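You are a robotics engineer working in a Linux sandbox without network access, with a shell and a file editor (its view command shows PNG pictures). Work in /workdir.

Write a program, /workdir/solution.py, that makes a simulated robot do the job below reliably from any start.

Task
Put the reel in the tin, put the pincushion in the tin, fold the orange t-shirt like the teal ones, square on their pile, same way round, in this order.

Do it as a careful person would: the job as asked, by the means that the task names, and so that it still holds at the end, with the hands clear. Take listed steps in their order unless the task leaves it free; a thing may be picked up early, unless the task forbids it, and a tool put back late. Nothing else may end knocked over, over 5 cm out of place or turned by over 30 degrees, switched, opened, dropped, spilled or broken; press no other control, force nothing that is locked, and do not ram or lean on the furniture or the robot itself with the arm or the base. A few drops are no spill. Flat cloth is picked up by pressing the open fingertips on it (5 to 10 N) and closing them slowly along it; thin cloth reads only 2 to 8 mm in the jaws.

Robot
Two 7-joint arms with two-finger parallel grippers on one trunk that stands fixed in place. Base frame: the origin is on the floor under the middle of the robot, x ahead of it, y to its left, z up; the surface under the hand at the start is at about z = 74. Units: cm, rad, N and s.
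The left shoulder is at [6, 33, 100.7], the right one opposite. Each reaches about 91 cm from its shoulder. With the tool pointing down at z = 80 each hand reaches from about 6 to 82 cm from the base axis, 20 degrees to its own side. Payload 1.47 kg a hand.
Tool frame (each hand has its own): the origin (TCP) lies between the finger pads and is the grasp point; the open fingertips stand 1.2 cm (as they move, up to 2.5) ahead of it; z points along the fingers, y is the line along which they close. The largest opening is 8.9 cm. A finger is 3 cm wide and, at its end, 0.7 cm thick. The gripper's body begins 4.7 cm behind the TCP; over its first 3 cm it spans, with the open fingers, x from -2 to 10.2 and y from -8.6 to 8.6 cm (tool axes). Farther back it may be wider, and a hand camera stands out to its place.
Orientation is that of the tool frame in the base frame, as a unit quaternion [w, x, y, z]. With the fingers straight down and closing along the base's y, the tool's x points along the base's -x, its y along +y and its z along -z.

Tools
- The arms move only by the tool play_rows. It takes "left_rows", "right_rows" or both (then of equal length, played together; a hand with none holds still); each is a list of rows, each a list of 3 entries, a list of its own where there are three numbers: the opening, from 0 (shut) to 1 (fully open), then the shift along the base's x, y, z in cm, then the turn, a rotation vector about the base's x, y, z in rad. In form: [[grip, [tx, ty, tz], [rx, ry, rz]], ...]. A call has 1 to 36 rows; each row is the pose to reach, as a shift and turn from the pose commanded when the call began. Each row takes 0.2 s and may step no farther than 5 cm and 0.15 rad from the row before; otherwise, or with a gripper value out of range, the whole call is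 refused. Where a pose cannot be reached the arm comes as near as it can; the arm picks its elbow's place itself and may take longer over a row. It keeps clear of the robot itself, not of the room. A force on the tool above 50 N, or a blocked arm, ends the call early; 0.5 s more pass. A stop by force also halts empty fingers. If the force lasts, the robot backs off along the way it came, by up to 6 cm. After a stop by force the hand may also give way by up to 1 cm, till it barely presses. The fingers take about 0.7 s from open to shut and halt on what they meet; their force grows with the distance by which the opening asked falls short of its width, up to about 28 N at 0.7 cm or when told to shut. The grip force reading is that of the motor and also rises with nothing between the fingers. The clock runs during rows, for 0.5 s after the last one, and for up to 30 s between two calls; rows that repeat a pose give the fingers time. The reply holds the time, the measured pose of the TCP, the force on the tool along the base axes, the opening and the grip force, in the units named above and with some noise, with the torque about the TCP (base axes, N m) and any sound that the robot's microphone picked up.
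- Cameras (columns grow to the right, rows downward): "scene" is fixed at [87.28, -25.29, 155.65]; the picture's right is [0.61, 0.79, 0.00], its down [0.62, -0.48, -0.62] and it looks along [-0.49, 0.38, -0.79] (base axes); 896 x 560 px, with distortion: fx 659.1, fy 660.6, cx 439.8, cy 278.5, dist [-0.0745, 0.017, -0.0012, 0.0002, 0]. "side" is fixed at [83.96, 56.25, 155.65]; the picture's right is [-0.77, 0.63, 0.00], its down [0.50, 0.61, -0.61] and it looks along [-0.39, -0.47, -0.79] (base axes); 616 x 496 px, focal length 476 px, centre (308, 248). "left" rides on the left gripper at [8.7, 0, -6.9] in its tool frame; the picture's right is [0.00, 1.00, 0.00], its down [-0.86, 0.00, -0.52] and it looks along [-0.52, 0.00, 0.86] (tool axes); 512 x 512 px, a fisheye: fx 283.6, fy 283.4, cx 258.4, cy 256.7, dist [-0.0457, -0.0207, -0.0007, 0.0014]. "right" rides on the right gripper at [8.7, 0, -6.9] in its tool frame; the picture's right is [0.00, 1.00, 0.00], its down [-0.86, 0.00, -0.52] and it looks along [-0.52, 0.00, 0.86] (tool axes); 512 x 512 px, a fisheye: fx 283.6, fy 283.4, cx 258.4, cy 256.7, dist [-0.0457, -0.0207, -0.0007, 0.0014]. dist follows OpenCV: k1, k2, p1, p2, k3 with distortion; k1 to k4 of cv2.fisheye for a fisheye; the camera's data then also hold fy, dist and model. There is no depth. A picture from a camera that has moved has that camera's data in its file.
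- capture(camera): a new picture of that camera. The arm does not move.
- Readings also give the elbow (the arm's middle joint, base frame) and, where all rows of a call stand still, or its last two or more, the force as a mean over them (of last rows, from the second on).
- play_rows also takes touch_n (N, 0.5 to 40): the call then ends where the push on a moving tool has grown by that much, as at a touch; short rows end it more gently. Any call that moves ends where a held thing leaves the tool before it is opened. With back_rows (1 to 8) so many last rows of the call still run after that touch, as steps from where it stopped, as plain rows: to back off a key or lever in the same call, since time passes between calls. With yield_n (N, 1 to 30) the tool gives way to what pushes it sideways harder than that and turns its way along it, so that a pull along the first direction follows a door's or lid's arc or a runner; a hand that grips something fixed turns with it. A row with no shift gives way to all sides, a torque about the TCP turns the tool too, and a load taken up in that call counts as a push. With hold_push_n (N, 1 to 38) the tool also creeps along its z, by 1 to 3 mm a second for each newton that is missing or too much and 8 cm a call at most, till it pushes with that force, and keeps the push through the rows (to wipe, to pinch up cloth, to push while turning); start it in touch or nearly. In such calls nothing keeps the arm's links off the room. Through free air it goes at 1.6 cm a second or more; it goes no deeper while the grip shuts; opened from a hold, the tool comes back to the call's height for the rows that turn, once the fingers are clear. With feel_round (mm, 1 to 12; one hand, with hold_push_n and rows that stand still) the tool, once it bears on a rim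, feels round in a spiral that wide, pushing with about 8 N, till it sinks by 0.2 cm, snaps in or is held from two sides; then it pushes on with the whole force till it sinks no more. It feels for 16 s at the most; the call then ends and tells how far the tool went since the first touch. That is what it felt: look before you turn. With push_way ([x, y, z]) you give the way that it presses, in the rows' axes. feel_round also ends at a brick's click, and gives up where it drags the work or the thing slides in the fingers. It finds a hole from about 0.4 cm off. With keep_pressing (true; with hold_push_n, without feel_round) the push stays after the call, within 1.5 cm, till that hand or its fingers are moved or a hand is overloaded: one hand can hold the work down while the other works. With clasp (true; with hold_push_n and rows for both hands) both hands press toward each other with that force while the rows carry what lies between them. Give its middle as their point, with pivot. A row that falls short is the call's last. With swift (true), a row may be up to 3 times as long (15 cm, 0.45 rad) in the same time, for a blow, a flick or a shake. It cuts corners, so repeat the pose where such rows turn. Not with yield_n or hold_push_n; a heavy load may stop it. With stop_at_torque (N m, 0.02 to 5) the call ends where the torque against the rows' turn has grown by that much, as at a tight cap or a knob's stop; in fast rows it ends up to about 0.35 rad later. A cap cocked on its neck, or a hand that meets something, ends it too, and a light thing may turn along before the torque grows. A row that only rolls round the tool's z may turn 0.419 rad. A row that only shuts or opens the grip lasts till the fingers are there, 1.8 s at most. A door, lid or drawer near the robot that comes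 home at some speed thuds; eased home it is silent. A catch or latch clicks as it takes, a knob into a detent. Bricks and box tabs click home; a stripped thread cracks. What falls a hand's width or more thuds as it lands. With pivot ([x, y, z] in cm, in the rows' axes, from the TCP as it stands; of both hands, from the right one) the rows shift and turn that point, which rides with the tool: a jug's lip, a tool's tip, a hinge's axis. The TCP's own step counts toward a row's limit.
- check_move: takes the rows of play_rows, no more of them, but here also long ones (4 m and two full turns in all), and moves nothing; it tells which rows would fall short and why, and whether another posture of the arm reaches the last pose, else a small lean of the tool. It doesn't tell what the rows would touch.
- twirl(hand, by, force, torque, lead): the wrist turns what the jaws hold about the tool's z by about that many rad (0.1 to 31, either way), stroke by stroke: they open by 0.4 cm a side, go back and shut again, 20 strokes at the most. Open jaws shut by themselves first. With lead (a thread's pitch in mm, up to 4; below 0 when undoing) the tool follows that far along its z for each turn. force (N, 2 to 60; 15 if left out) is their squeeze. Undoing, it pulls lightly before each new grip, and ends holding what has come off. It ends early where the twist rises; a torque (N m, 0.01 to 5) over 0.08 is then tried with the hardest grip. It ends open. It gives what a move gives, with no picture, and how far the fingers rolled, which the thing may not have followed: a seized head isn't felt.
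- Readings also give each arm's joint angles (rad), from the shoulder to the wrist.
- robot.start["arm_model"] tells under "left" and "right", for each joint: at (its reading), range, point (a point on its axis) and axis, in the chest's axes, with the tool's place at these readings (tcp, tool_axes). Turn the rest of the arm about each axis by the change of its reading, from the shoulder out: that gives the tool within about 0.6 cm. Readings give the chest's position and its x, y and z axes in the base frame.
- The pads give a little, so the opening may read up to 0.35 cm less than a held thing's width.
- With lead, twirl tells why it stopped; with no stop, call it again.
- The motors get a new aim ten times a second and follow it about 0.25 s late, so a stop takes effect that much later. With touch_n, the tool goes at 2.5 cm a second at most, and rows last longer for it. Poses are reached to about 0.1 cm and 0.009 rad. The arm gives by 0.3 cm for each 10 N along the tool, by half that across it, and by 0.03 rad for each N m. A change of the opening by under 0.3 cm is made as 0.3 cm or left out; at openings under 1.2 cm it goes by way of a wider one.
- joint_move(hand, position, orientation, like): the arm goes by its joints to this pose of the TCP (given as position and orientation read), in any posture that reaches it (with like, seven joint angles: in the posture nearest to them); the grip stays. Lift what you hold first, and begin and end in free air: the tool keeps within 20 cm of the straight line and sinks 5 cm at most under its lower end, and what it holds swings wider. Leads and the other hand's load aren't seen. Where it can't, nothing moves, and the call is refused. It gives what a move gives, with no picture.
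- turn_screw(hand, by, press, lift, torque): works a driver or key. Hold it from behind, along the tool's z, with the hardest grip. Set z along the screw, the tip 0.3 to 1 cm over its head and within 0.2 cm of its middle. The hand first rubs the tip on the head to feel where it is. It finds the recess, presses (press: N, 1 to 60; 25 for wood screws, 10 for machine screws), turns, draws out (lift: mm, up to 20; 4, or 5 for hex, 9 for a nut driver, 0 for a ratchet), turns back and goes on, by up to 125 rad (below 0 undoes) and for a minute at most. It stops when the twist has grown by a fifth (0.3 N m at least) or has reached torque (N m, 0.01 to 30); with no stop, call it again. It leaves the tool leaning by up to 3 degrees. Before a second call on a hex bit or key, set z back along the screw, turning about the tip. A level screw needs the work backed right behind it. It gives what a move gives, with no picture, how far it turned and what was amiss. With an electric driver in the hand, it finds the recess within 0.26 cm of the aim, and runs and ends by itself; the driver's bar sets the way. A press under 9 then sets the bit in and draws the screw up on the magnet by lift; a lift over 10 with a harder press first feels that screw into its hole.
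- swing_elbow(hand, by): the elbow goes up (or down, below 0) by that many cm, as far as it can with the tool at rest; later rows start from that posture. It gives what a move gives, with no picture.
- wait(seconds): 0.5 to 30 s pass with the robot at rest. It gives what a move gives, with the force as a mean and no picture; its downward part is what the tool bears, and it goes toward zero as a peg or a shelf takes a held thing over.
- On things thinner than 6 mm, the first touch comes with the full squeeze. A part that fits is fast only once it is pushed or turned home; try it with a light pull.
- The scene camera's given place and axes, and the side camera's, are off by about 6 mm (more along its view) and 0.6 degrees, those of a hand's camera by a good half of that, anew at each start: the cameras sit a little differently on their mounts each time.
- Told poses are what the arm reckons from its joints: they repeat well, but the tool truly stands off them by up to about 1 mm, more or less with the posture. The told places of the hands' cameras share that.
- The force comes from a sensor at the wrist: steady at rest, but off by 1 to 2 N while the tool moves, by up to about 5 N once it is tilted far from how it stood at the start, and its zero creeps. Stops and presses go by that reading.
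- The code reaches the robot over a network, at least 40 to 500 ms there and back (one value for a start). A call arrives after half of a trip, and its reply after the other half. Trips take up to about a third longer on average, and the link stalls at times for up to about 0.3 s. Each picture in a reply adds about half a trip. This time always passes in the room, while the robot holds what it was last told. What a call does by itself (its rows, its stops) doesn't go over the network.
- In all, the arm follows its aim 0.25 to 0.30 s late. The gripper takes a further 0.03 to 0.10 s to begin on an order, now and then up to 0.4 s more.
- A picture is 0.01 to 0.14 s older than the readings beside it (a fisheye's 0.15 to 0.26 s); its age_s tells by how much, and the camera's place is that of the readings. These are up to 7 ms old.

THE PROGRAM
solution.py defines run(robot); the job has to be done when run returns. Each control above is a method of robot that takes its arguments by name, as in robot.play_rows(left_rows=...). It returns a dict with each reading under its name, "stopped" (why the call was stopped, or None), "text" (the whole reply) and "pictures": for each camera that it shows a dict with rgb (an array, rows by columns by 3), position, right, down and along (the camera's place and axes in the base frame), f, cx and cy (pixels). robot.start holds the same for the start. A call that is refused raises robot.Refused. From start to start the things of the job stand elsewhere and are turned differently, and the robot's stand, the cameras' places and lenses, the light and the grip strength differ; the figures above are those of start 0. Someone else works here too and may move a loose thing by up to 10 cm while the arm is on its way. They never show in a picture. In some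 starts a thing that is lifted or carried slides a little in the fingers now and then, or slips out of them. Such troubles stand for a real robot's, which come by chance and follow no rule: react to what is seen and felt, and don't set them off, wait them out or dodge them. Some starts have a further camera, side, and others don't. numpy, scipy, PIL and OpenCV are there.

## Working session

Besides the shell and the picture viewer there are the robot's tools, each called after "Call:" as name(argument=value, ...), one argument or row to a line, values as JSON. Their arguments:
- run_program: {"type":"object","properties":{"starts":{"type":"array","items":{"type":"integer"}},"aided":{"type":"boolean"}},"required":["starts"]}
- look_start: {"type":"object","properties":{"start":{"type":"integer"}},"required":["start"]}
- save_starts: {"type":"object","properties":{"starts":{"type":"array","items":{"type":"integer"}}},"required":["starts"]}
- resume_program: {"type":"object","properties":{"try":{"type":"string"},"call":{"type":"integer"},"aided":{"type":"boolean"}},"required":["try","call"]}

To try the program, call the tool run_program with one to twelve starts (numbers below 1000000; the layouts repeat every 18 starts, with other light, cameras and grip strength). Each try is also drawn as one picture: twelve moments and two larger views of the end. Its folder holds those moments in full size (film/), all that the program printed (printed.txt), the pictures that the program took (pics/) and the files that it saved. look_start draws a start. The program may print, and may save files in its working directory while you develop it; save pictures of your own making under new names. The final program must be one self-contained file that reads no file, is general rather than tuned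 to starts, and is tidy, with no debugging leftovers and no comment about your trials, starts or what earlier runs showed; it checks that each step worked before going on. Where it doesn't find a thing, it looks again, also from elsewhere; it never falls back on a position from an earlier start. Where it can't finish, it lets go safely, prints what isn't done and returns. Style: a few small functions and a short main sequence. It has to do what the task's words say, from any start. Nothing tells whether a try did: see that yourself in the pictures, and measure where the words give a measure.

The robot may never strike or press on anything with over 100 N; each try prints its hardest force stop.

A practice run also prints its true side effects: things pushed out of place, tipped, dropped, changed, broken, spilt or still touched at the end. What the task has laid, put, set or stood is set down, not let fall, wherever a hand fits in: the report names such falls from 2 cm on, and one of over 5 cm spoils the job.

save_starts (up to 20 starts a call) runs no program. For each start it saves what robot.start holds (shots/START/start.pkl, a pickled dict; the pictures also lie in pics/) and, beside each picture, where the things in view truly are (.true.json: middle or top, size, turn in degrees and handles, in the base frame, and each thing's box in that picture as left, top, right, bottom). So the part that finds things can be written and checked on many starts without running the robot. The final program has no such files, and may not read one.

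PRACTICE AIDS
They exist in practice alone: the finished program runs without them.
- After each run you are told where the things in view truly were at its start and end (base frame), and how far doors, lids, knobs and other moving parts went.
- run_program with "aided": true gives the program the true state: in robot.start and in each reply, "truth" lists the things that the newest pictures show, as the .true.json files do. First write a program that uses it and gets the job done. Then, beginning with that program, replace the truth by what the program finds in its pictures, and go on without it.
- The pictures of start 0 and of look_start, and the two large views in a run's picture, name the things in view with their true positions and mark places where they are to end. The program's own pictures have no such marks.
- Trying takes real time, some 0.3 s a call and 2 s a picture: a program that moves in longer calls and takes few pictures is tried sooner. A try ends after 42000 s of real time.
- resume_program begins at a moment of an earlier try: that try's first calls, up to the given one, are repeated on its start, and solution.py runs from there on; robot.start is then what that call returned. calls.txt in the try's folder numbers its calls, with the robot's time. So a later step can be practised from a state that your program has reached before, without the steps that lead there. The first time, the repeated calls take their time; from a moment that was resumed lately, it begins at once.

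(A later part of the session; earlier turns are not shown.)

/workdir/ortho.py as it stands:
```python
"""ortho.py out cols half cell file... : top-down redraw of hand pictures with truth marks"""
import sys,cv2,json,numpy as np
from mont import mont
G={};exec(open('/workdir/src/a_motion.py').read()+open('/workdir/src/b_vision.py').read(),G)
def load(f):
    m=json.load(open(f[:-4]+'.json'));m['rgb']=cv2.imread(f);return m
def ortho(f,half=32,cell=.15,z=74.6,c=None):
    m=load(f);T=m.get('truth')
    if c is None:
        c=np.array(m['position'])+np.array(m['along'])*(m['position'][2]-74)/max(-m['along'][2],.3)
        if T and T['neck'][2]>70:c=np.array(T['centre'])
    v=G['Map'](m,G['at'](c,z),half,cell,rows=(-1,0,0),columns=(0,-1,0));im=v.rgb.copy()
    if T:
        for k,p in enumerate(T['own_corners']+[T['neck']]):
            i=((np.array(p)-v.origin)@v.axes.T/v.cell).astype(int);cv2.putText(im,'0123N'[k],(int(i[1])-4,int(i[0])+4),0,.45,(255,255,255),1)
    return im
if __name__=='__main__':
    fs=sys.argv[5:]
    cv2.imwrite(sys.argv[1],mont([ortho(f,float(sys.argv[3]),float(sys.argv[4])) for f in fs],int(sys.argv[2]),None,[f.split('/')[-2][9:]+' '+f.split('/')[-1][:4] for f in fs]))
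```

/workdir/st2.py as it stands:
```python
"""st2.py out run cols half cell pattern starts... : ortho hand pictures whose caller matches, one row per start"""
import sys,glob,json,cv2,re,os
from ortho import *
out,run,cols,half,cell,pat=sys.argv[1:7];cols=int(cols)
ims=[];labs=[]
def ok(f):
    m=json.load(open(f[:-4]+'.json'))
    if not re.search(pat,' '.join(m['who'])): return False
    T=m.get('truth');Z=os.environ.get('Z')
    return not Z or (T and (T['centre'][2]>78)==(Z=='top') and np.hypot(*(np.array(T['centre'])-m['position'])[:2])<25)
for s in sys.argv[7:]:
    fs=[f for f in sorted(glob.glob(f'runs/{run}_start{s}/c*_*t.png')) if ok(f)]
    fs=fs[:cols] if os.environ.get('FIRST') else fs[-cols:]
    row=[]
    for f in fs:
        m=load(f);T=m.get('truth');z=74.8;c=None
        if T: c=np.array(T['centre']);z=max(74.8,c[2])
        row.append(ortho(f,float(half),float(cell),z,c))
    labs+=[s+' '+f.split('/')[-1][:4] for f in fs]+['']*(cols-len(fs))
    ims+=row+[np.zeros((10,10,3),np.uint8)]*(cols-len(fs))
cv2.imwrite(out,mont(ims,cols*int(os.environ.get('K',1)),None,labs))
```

View /workdir/view/a.png

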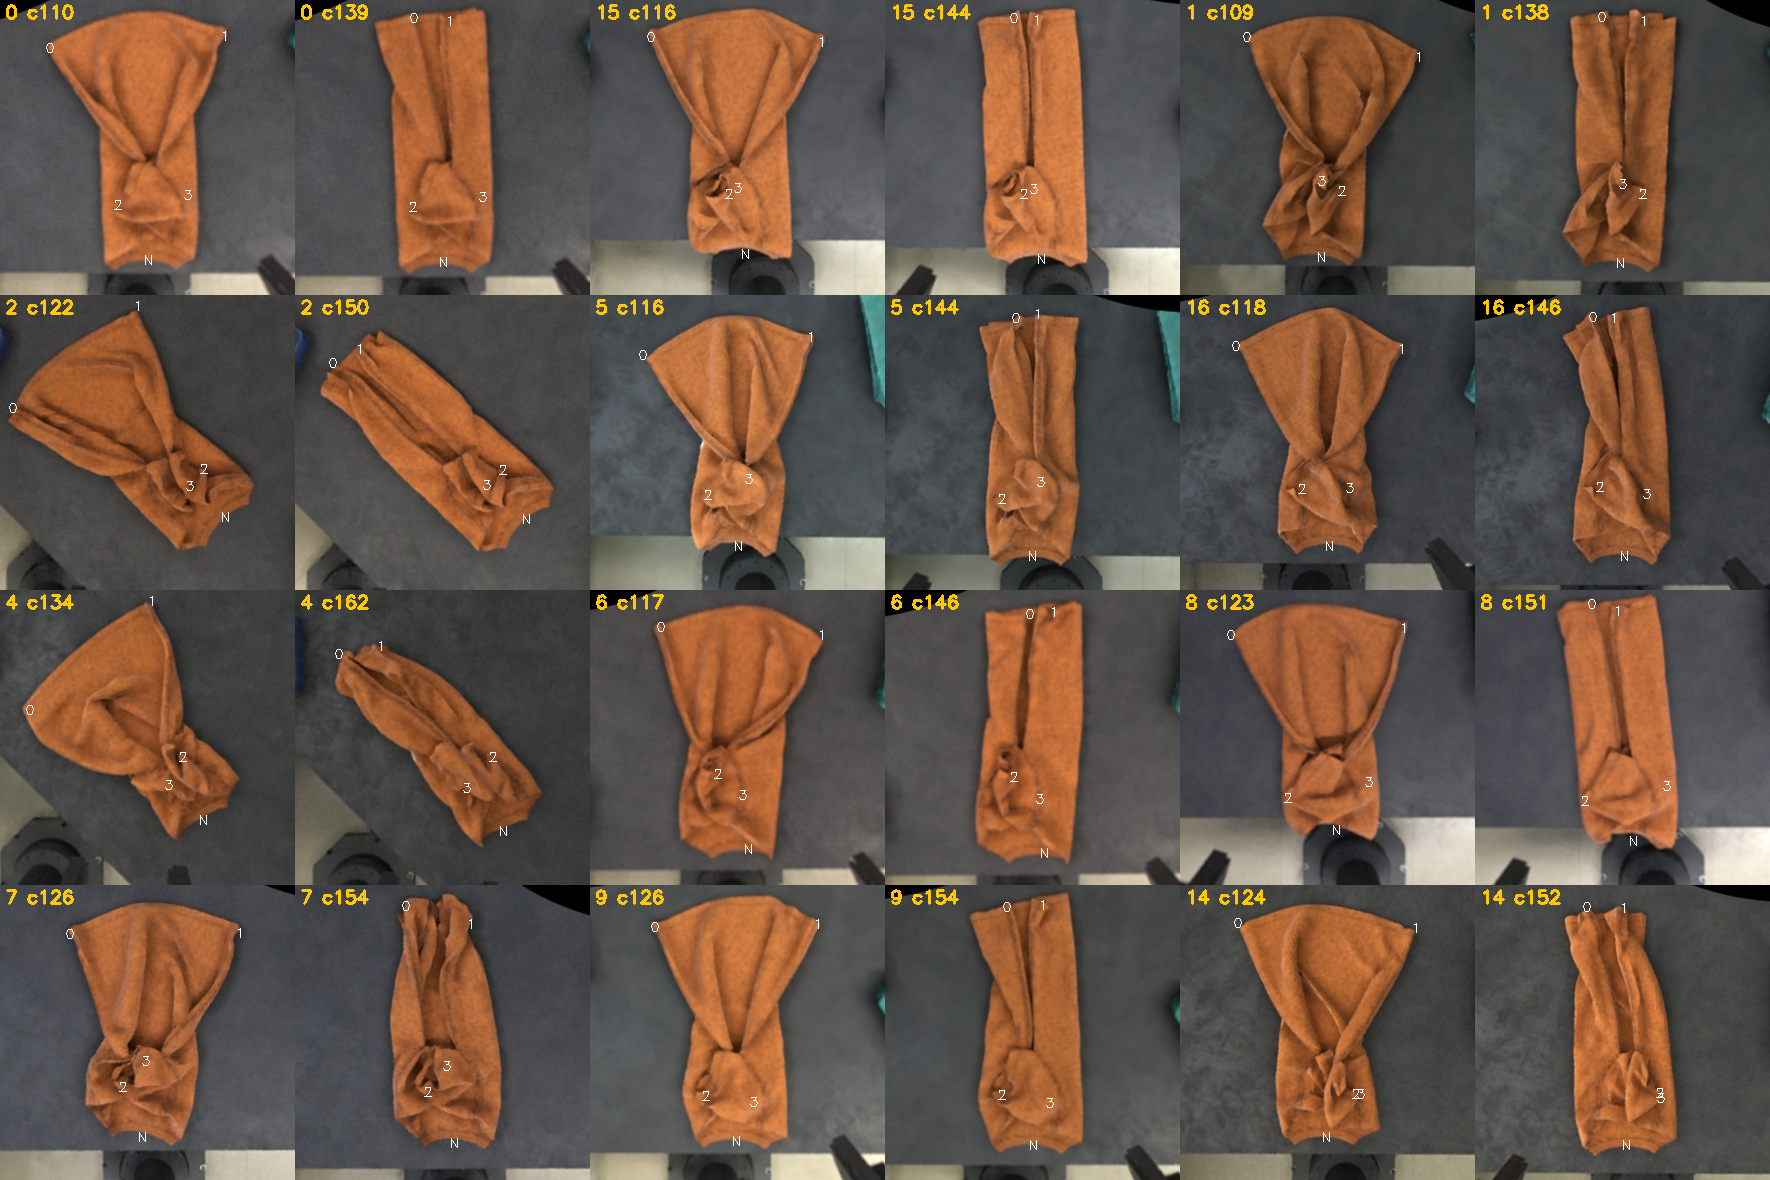

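```bash
cd /workdir; K=2 python3 st2.py view/a.png 016 4 25 .17 see_strip 2 4 >/dev/null; K=2 FIRST=1 python3 st2.py view/b.png 016 3 30 .2 lay_out 1 2 4 14 15 8; python3 - <<'E'
import cv2,numpy as np
a=cv2.imread('/workdir/view/a.png');a=cv2.resize(a,None,fx=1806/a.shape[1],fy=1806/a.shape[1]);b=cv2.imread('/workdir/view/b.png');print(a.shape,b.shape)
w=min(a.shape[1],b.shape[1]);cv2.imwrite('/workdir/view/a.png',np.vstack([a[:,:w],b[:,:w]]))
E
```

```text
(226, 1806, 3) (903, 1806, 3)
```

View /workdir/view/a.png

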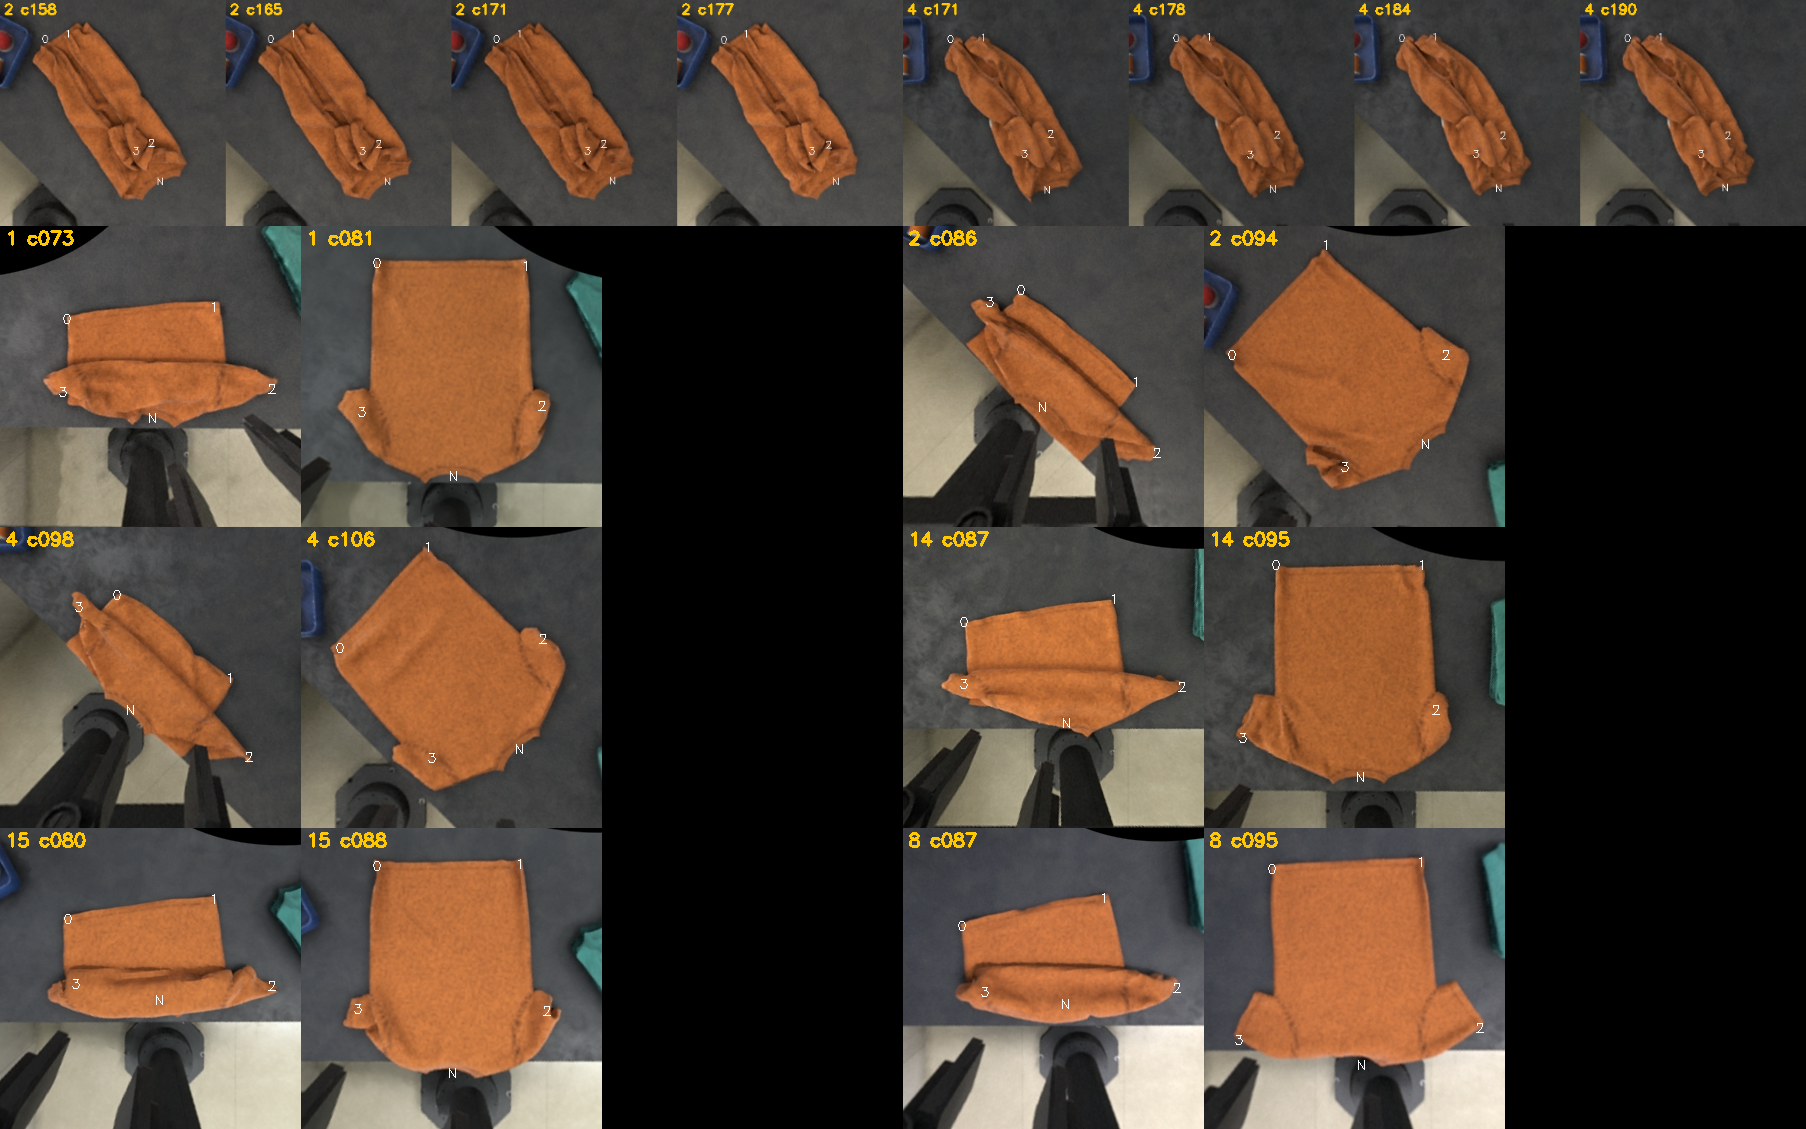

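```bash
cd /workdir; for s in 0 5 9 16 14; do echo == $s; grep 'fold_across\|lay_on_pile' runs/016_start$s/log.txt | grep -v '^M\|pic' | sed 's/ e=[^]]*\]//g; s/ r=[0-9]*//; s/play_ //; s/\[.carry[^]]*\]/carry/; s/\[.let_go[^]]*\]/letgo/' | cut -c1-170; done; grep -h -A1 "carry:.*fold_across" runs/016_start*/log.txt | grep TEXT | cut -c1-250
```

```text
== 0
#158 22 carry t=323.2 L[78.4,6.3,78.7] F[1.1,-1.6,-0.2] o=0.4 R[78.6,-7.8,78.7] F[-0.1,0.6,0.3] o=0.32
#159 7 letgo t=326.1 L[82.4,6.4,87.0] F[0.9,-1.2,-0.2] o=3.2 R[82.6,-7.8,87.0] F[0.0,0.5,0.6] o=3.24
#179 9 carry t=366.4 L[72.4,5.6,102.2] F[0.7,-2.2,-0.7] o=0.84 R[71.2,-8.4,102.1] F[0.2,1.6,0.1] o=0.76
#181 11 carry t=370.2 L[71.1,-15.8,102.3] F[1.4,-4.7,-0.9] o=0.8 R[73.9,-30.0,102.6] F[-0.9,2.9,0.8] o=0.76
#183 3 carry t=372.4 L[70.0,-15.9,97.7] F[1.4,-5.1,-1.1] o=0.8 R[72.4,-30.3,97.6] F[-0.8,3.7,1.3] o=0.76
#185 4 carry t=374.9 L[63.2,-18.2,91.3] F[1.2,-3.8,-0.4] o=0.8 R[65.2,-32.4,91.1] F[-0.4,2.5,0.7] o=0.76
#187 4 carry t=377.4 L[56.8,-20.4,84.6] F[0.4,-1.4,-0.7] o=0.8 R[59.0,-34.2,84.7] F[0.2,0.9,-0.3] o=0.76
#189 2 carry t=379.3 L[55.0,-21.0,82.1] F[1.0,-0.6,0.3] o=0.8 R[57.1,-34.7,82.0] F[1.7,0.8,2.3] o=0.76
#191 5 letgo t=382.0 L[53.9,-21.3,92.9] F[1.3,-0.7,0.0] o=3.2 R[56.0,-34.9,92.7] F[0.0,0.3,0.1] o=3.16
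== 5
#158 24 carry t=280.1 L[76.6,17.1,78.5] F[-0.2,-0.6,-0.6] o=0.25 R[76.4,2.3,78.8] F[-1.1,1.3,2.0] o=0.35
#159 7 letgo t=283.1 L[80.6,17.0,86.4] F[0.3,0.5,-0.6] o=3.25 R[80.4,2.3,87.1] F[-0.9,1.1,2.0] o=3.15
#180 9 carry t=325.2 L[69.2,16.7,103.2] F[-0.3,-0.1,-0.8] o=0.55 R[70.6,2.6,103.3] F[-0.7,1.2,0.9] o=0.65
#182 11 carry t=328.6 L[78.9,-4.4,103.6] F[0.3,0.3,-2.0] o=0.55 R[82.3,-18.5,103.6] F[-1.1,2.1,1.7] o=0.65
#184 3 carry t=331.0 L[77.8,-4.7,98.8] F[0.4,0.3,-1.7] o=0.55 R[81.1,-19.0,98.7] F[-1.0,2.3,1.2] o=0.65
#186 5 carry t=333.4 L[70.5,-7.6,91.9] F[-0.1,0.1,-1.7] o=0.55 R[73.7,-21.4,91.7] F[-0.5,1.1,0.6] o=0.65
#188 5 carry t=335.5 L[63.8,-10.2,84.7] F[-0.1,0.6,-0.7] o=0.55 R[66.9,-23.4,84.7] F[0.1,0.7,0.2] o=0.65
#190 2 carry t=337.1 L[61.9,-10.7,81.9] F[-0.1,0.2,-0.1] o=0.55 R[65.0,-24.1,82.0] F[0.5,1.4,1.3] o=0.68
#192 5 letgo t=340.0 L[61.0,-11.0,92.6] F[-0.3,0.7,-0.7] o=3.25 R[64.1,-24.4,92.7] F[-0.4,0.6,0.5] o=3.15
== 9
#166 22 carry t=312.4 L[77.1,2.2,78.8] F[-0.2,-0.5,-0.3] o=0.28 R[78.1,-12.6,78.7] F[0.0,1.1,2.0] o=0.56
#167 7 letgo t=315.4 L[81.0,2.6,86.8] F[0.0,0.2,-0.1] o=3.18 R[82.0,-12.4,86.6] F[0.4,0.6,0.3] o=3.15
#187 9 carry t=357.8 L[69.2,-1.0,103.4] F[0.8,-2.4,-1.3] o=0.77 R[71.4,-15.1,103.1] F[0.5,3.0,0.2] o=0.73
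#189 11 carry t=361.3 L[64.6,-23.4,103.6] F[0.5,-2.3,-1.2] o=0.73 R[66.1,-37.8,103.8] F[-0.5,3.2,0.4] o=0.73
#191 3 carry t=363.2 L[63.4,-23.5,98.8] F[0.1,-2.3,-1.3] o=0.73 R[64.5,-38.0,98.7] F[-0.2,3.2,0.8] o=0.73
#193 5 carry t=365.4 L[55.8,-24.8,91.9] F[-0.1,-1.2,-0.4] o=0.73 R[56.6,-39.0,91.8] F[0.1,2.3,0.3] o=0.73
#195 5 carry t=367.6 L[48.6,-26.0,84.7] F[-0.2,-0.9,0.0] o=0.73 R[49.5,-39.7,84.6] F[0.6,1.0,0.3] o=0.73
#197 2 carry t=369.3 L[46.6,-26.3,81.9] F[0.1,-0.5,0.7] o=0.73 R[47.6,-39.8,82.0] F[1.4,1.6,2.3] o=0.73
#199 5 letgo t=371.8 L[45.7,-26.4,92.7] F[-0.2,-0.4,-0.4] o=3.25 R[46.5,-40.0,92.8] F[0.4,0.6,0.0] o=3.25
== 16
#150 22 carry t=247.8 L[77.5,4.9,78.8] F[-0.2,-0.7,0.5] o=0.21 R[79.4,-9.8,78.9] F[-0.5,0.6,0.1] o=0.36
#151 7 letgo t=250.7 L[81.5,5.1,86.7] F[-0.2,-0.4,0.1] o=3.19 R[83.3,-9.4,86.9] F[-0.1,-0.3,-0.9] o=3.23
#171 9 carry t=288.8 L[69.7,1.3,101.6] F[0.2,-1.2,-0.1] o=0.71 R[74.2,-12.2,101.5] F[-0.3,0.9,-0.4] o=0.84
#173 11 carry t=291.8 L[67.2,-21.5,101.7] F[0.7,-1.4,-0.4] o=0.63 R[70.0,-35.9,101.9] F[0.2,0.7,-0.9] o=0.8
#175 3 carry t=293.2 L[65.9,-21.7,96.9] F[0.2,-0.7,-0.7] o=0.63 R[68.5,-36.0,96.9] F[0.3,0.8,-1.0] o=0.8
#177 4 carry t=295.5 L[59.3,-22.6,90.9] F[-0.2,-0.5,0.5] o=0.63 R[61.5,-36.6,90.8] F[0.5,0.4,-1.0] o=0.8
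#179 4 carry t=297.4 L[52.9,-23.7,84.8] F[0.6,-0.3,0.3] o=0.63 R[55.2,-37.1,84.7] F[0.8,0.1,-0.5] o=0.8
#181 2 carry t=298.8 L[51.0,-23.9,81.8] F[0.6,-0.7,0.8] o=0.67 R[53.2,-37.4,82.0] F[0.7,0.4,0.1] o=0.8
#183 5 letgo t=300.7 L[50.0,-23.9,92.7] F[0.2,-0.3,0.2] o=3.15 R[52.2,-37.4,92.8] F[0.0,0.0,-0.6] o=3.19
== 14
#164 23 carry t=260.0 L[73.1,17.9,78.5] F[0.1,0.1,0.3] o=0.2 R[74.2,3.7,78.7] F[-0.7,0.2,0.2] o=0.37
#165 7 letgo t=262.1 L[77.1,18.3,86.3] F[-0.6,0.3,0.3] o=3.2 R[78.3,4.1,87.0] F[-0.4,-0.5,0.5] o=3.16
#186 9 carry t=301.4 L[63.2,15.9,102.8] F[0.7,-1.0,-0.3] o=0.65 R[66.7,2.2,102.7] F[-0.4,1.1,0.0] o=0.71
#188 13 carry t=304.9 L[74.5,-12.0,103.1] F[1.0,-1.5,-1.5] o=0.65 R[77.5,-26.2,103.3] F[-0.7,1.5,0.3] o=0.68
#190 3 carry t=306.3 L[73.3,-12.1,98.3] F[1.2,-1.7,-1.4] o=0.65 R[76.0,-26.5,98.3] F[-0.8,1.7,1.1] o=0.68
#192 5 carry t=308.2 L[66.0,-14.1,91.5] F[0.4,0.0,-0.4] o=0.65 R[68.3,-27.8,91.4] F[-0.1,0.2,0.0] o=0.68
#194 4 carry t=310.6 L[59.3,-15.8,84.6] F[0.0,-0.1,-0.2] o=0.65 R[61.6,-29.2,84.7] F[-0.2,0.0,-0.3] o=0.68
#196 2 carry t=312.1 L[57.4,-16.2,81.9] F[0.6,0.2,0.5] o=0.65 R[59.6,-29.6,82.0] F[0.6,0.6,1.1] o=0.68
#198 5 letgo t=313.9 L[56.4,-16.3,92.6] F[0.2,0.7,-0.7] o=3.23 R[58.6,-29.8,92.8] F[-0.1,-0.3,-0.1] o=3.2
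   TEXT ['stops so far: 1, the hardest at 56 N']
   TEXT ['stops so far: 2, the hardest at 64 N']
   TEXT ['stops so far: 1, the hardest at 54 N']
```

```bash
cd /workdir; for f in runs/0{06,07,08,09,14,16}_start*/log.txt; do grep -B1 TEXT $f | grep -i -B1 'left the\|slip\|leaves\|lost\|thud\|dropp\|no longer' | cut -c1-260 | sed "s|^|${f:5:11} |" | sed 's/ e=.*//' ; done | head -40; cat runs/0{14,16}_start*/log.txt | grep TEXT | sed 's/[0-9.]\+/N/g' | cut -c1-150 | sort | uniq -c | sort -rn | head -20
```

```text
    162    TEXT ['stops so far: N, the hardest at N N']
     52    TEXT ["stopped in row N (left hand): the force on the tool changed by as much as was asked; the commanded pose now lies on the row's line, as far a
     40    TEXT ["stopped in row N (right hand): the force on the tool changed by as much as was asked; the commanded pose now lies on the row's line, as far 
     30    TEXT ['right hand out of reach, approached as far as the arm can: row N']
     15    TEXT ['left hand out of reach, approached as far as the arm can: row N']
      8    TEXT ['stops so far: N, the hardest at N N', "stopped in row N (right hand): the force on the tool changed by as much as was asked; the commanded p
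      6    TEXT ['right hand out of reach, approached as far as the arm can: row N', 'stops so far: N, the hardest at N N']
      4    TEXT ['stops so far: N, the hardest at N N', 'stopped in row N (right hand): the force on the tool passed its limit at N N (the readings are from a
      3    TEXT ['stops so far: N, the hardest at N N', "stopped in row N (left hand): the force on the tool changed by as much as was asked; the commanded po
      1    TEXT ['stops so far: N, the hardest at N N', 'stopped in row N (left hand): the force on the tool passed its limit at N N (the readings are from af
      1    TEXT ['left hand out of reach, approached as far as the arm can: row N', 'stops so far: N, the hardest at N N']
```

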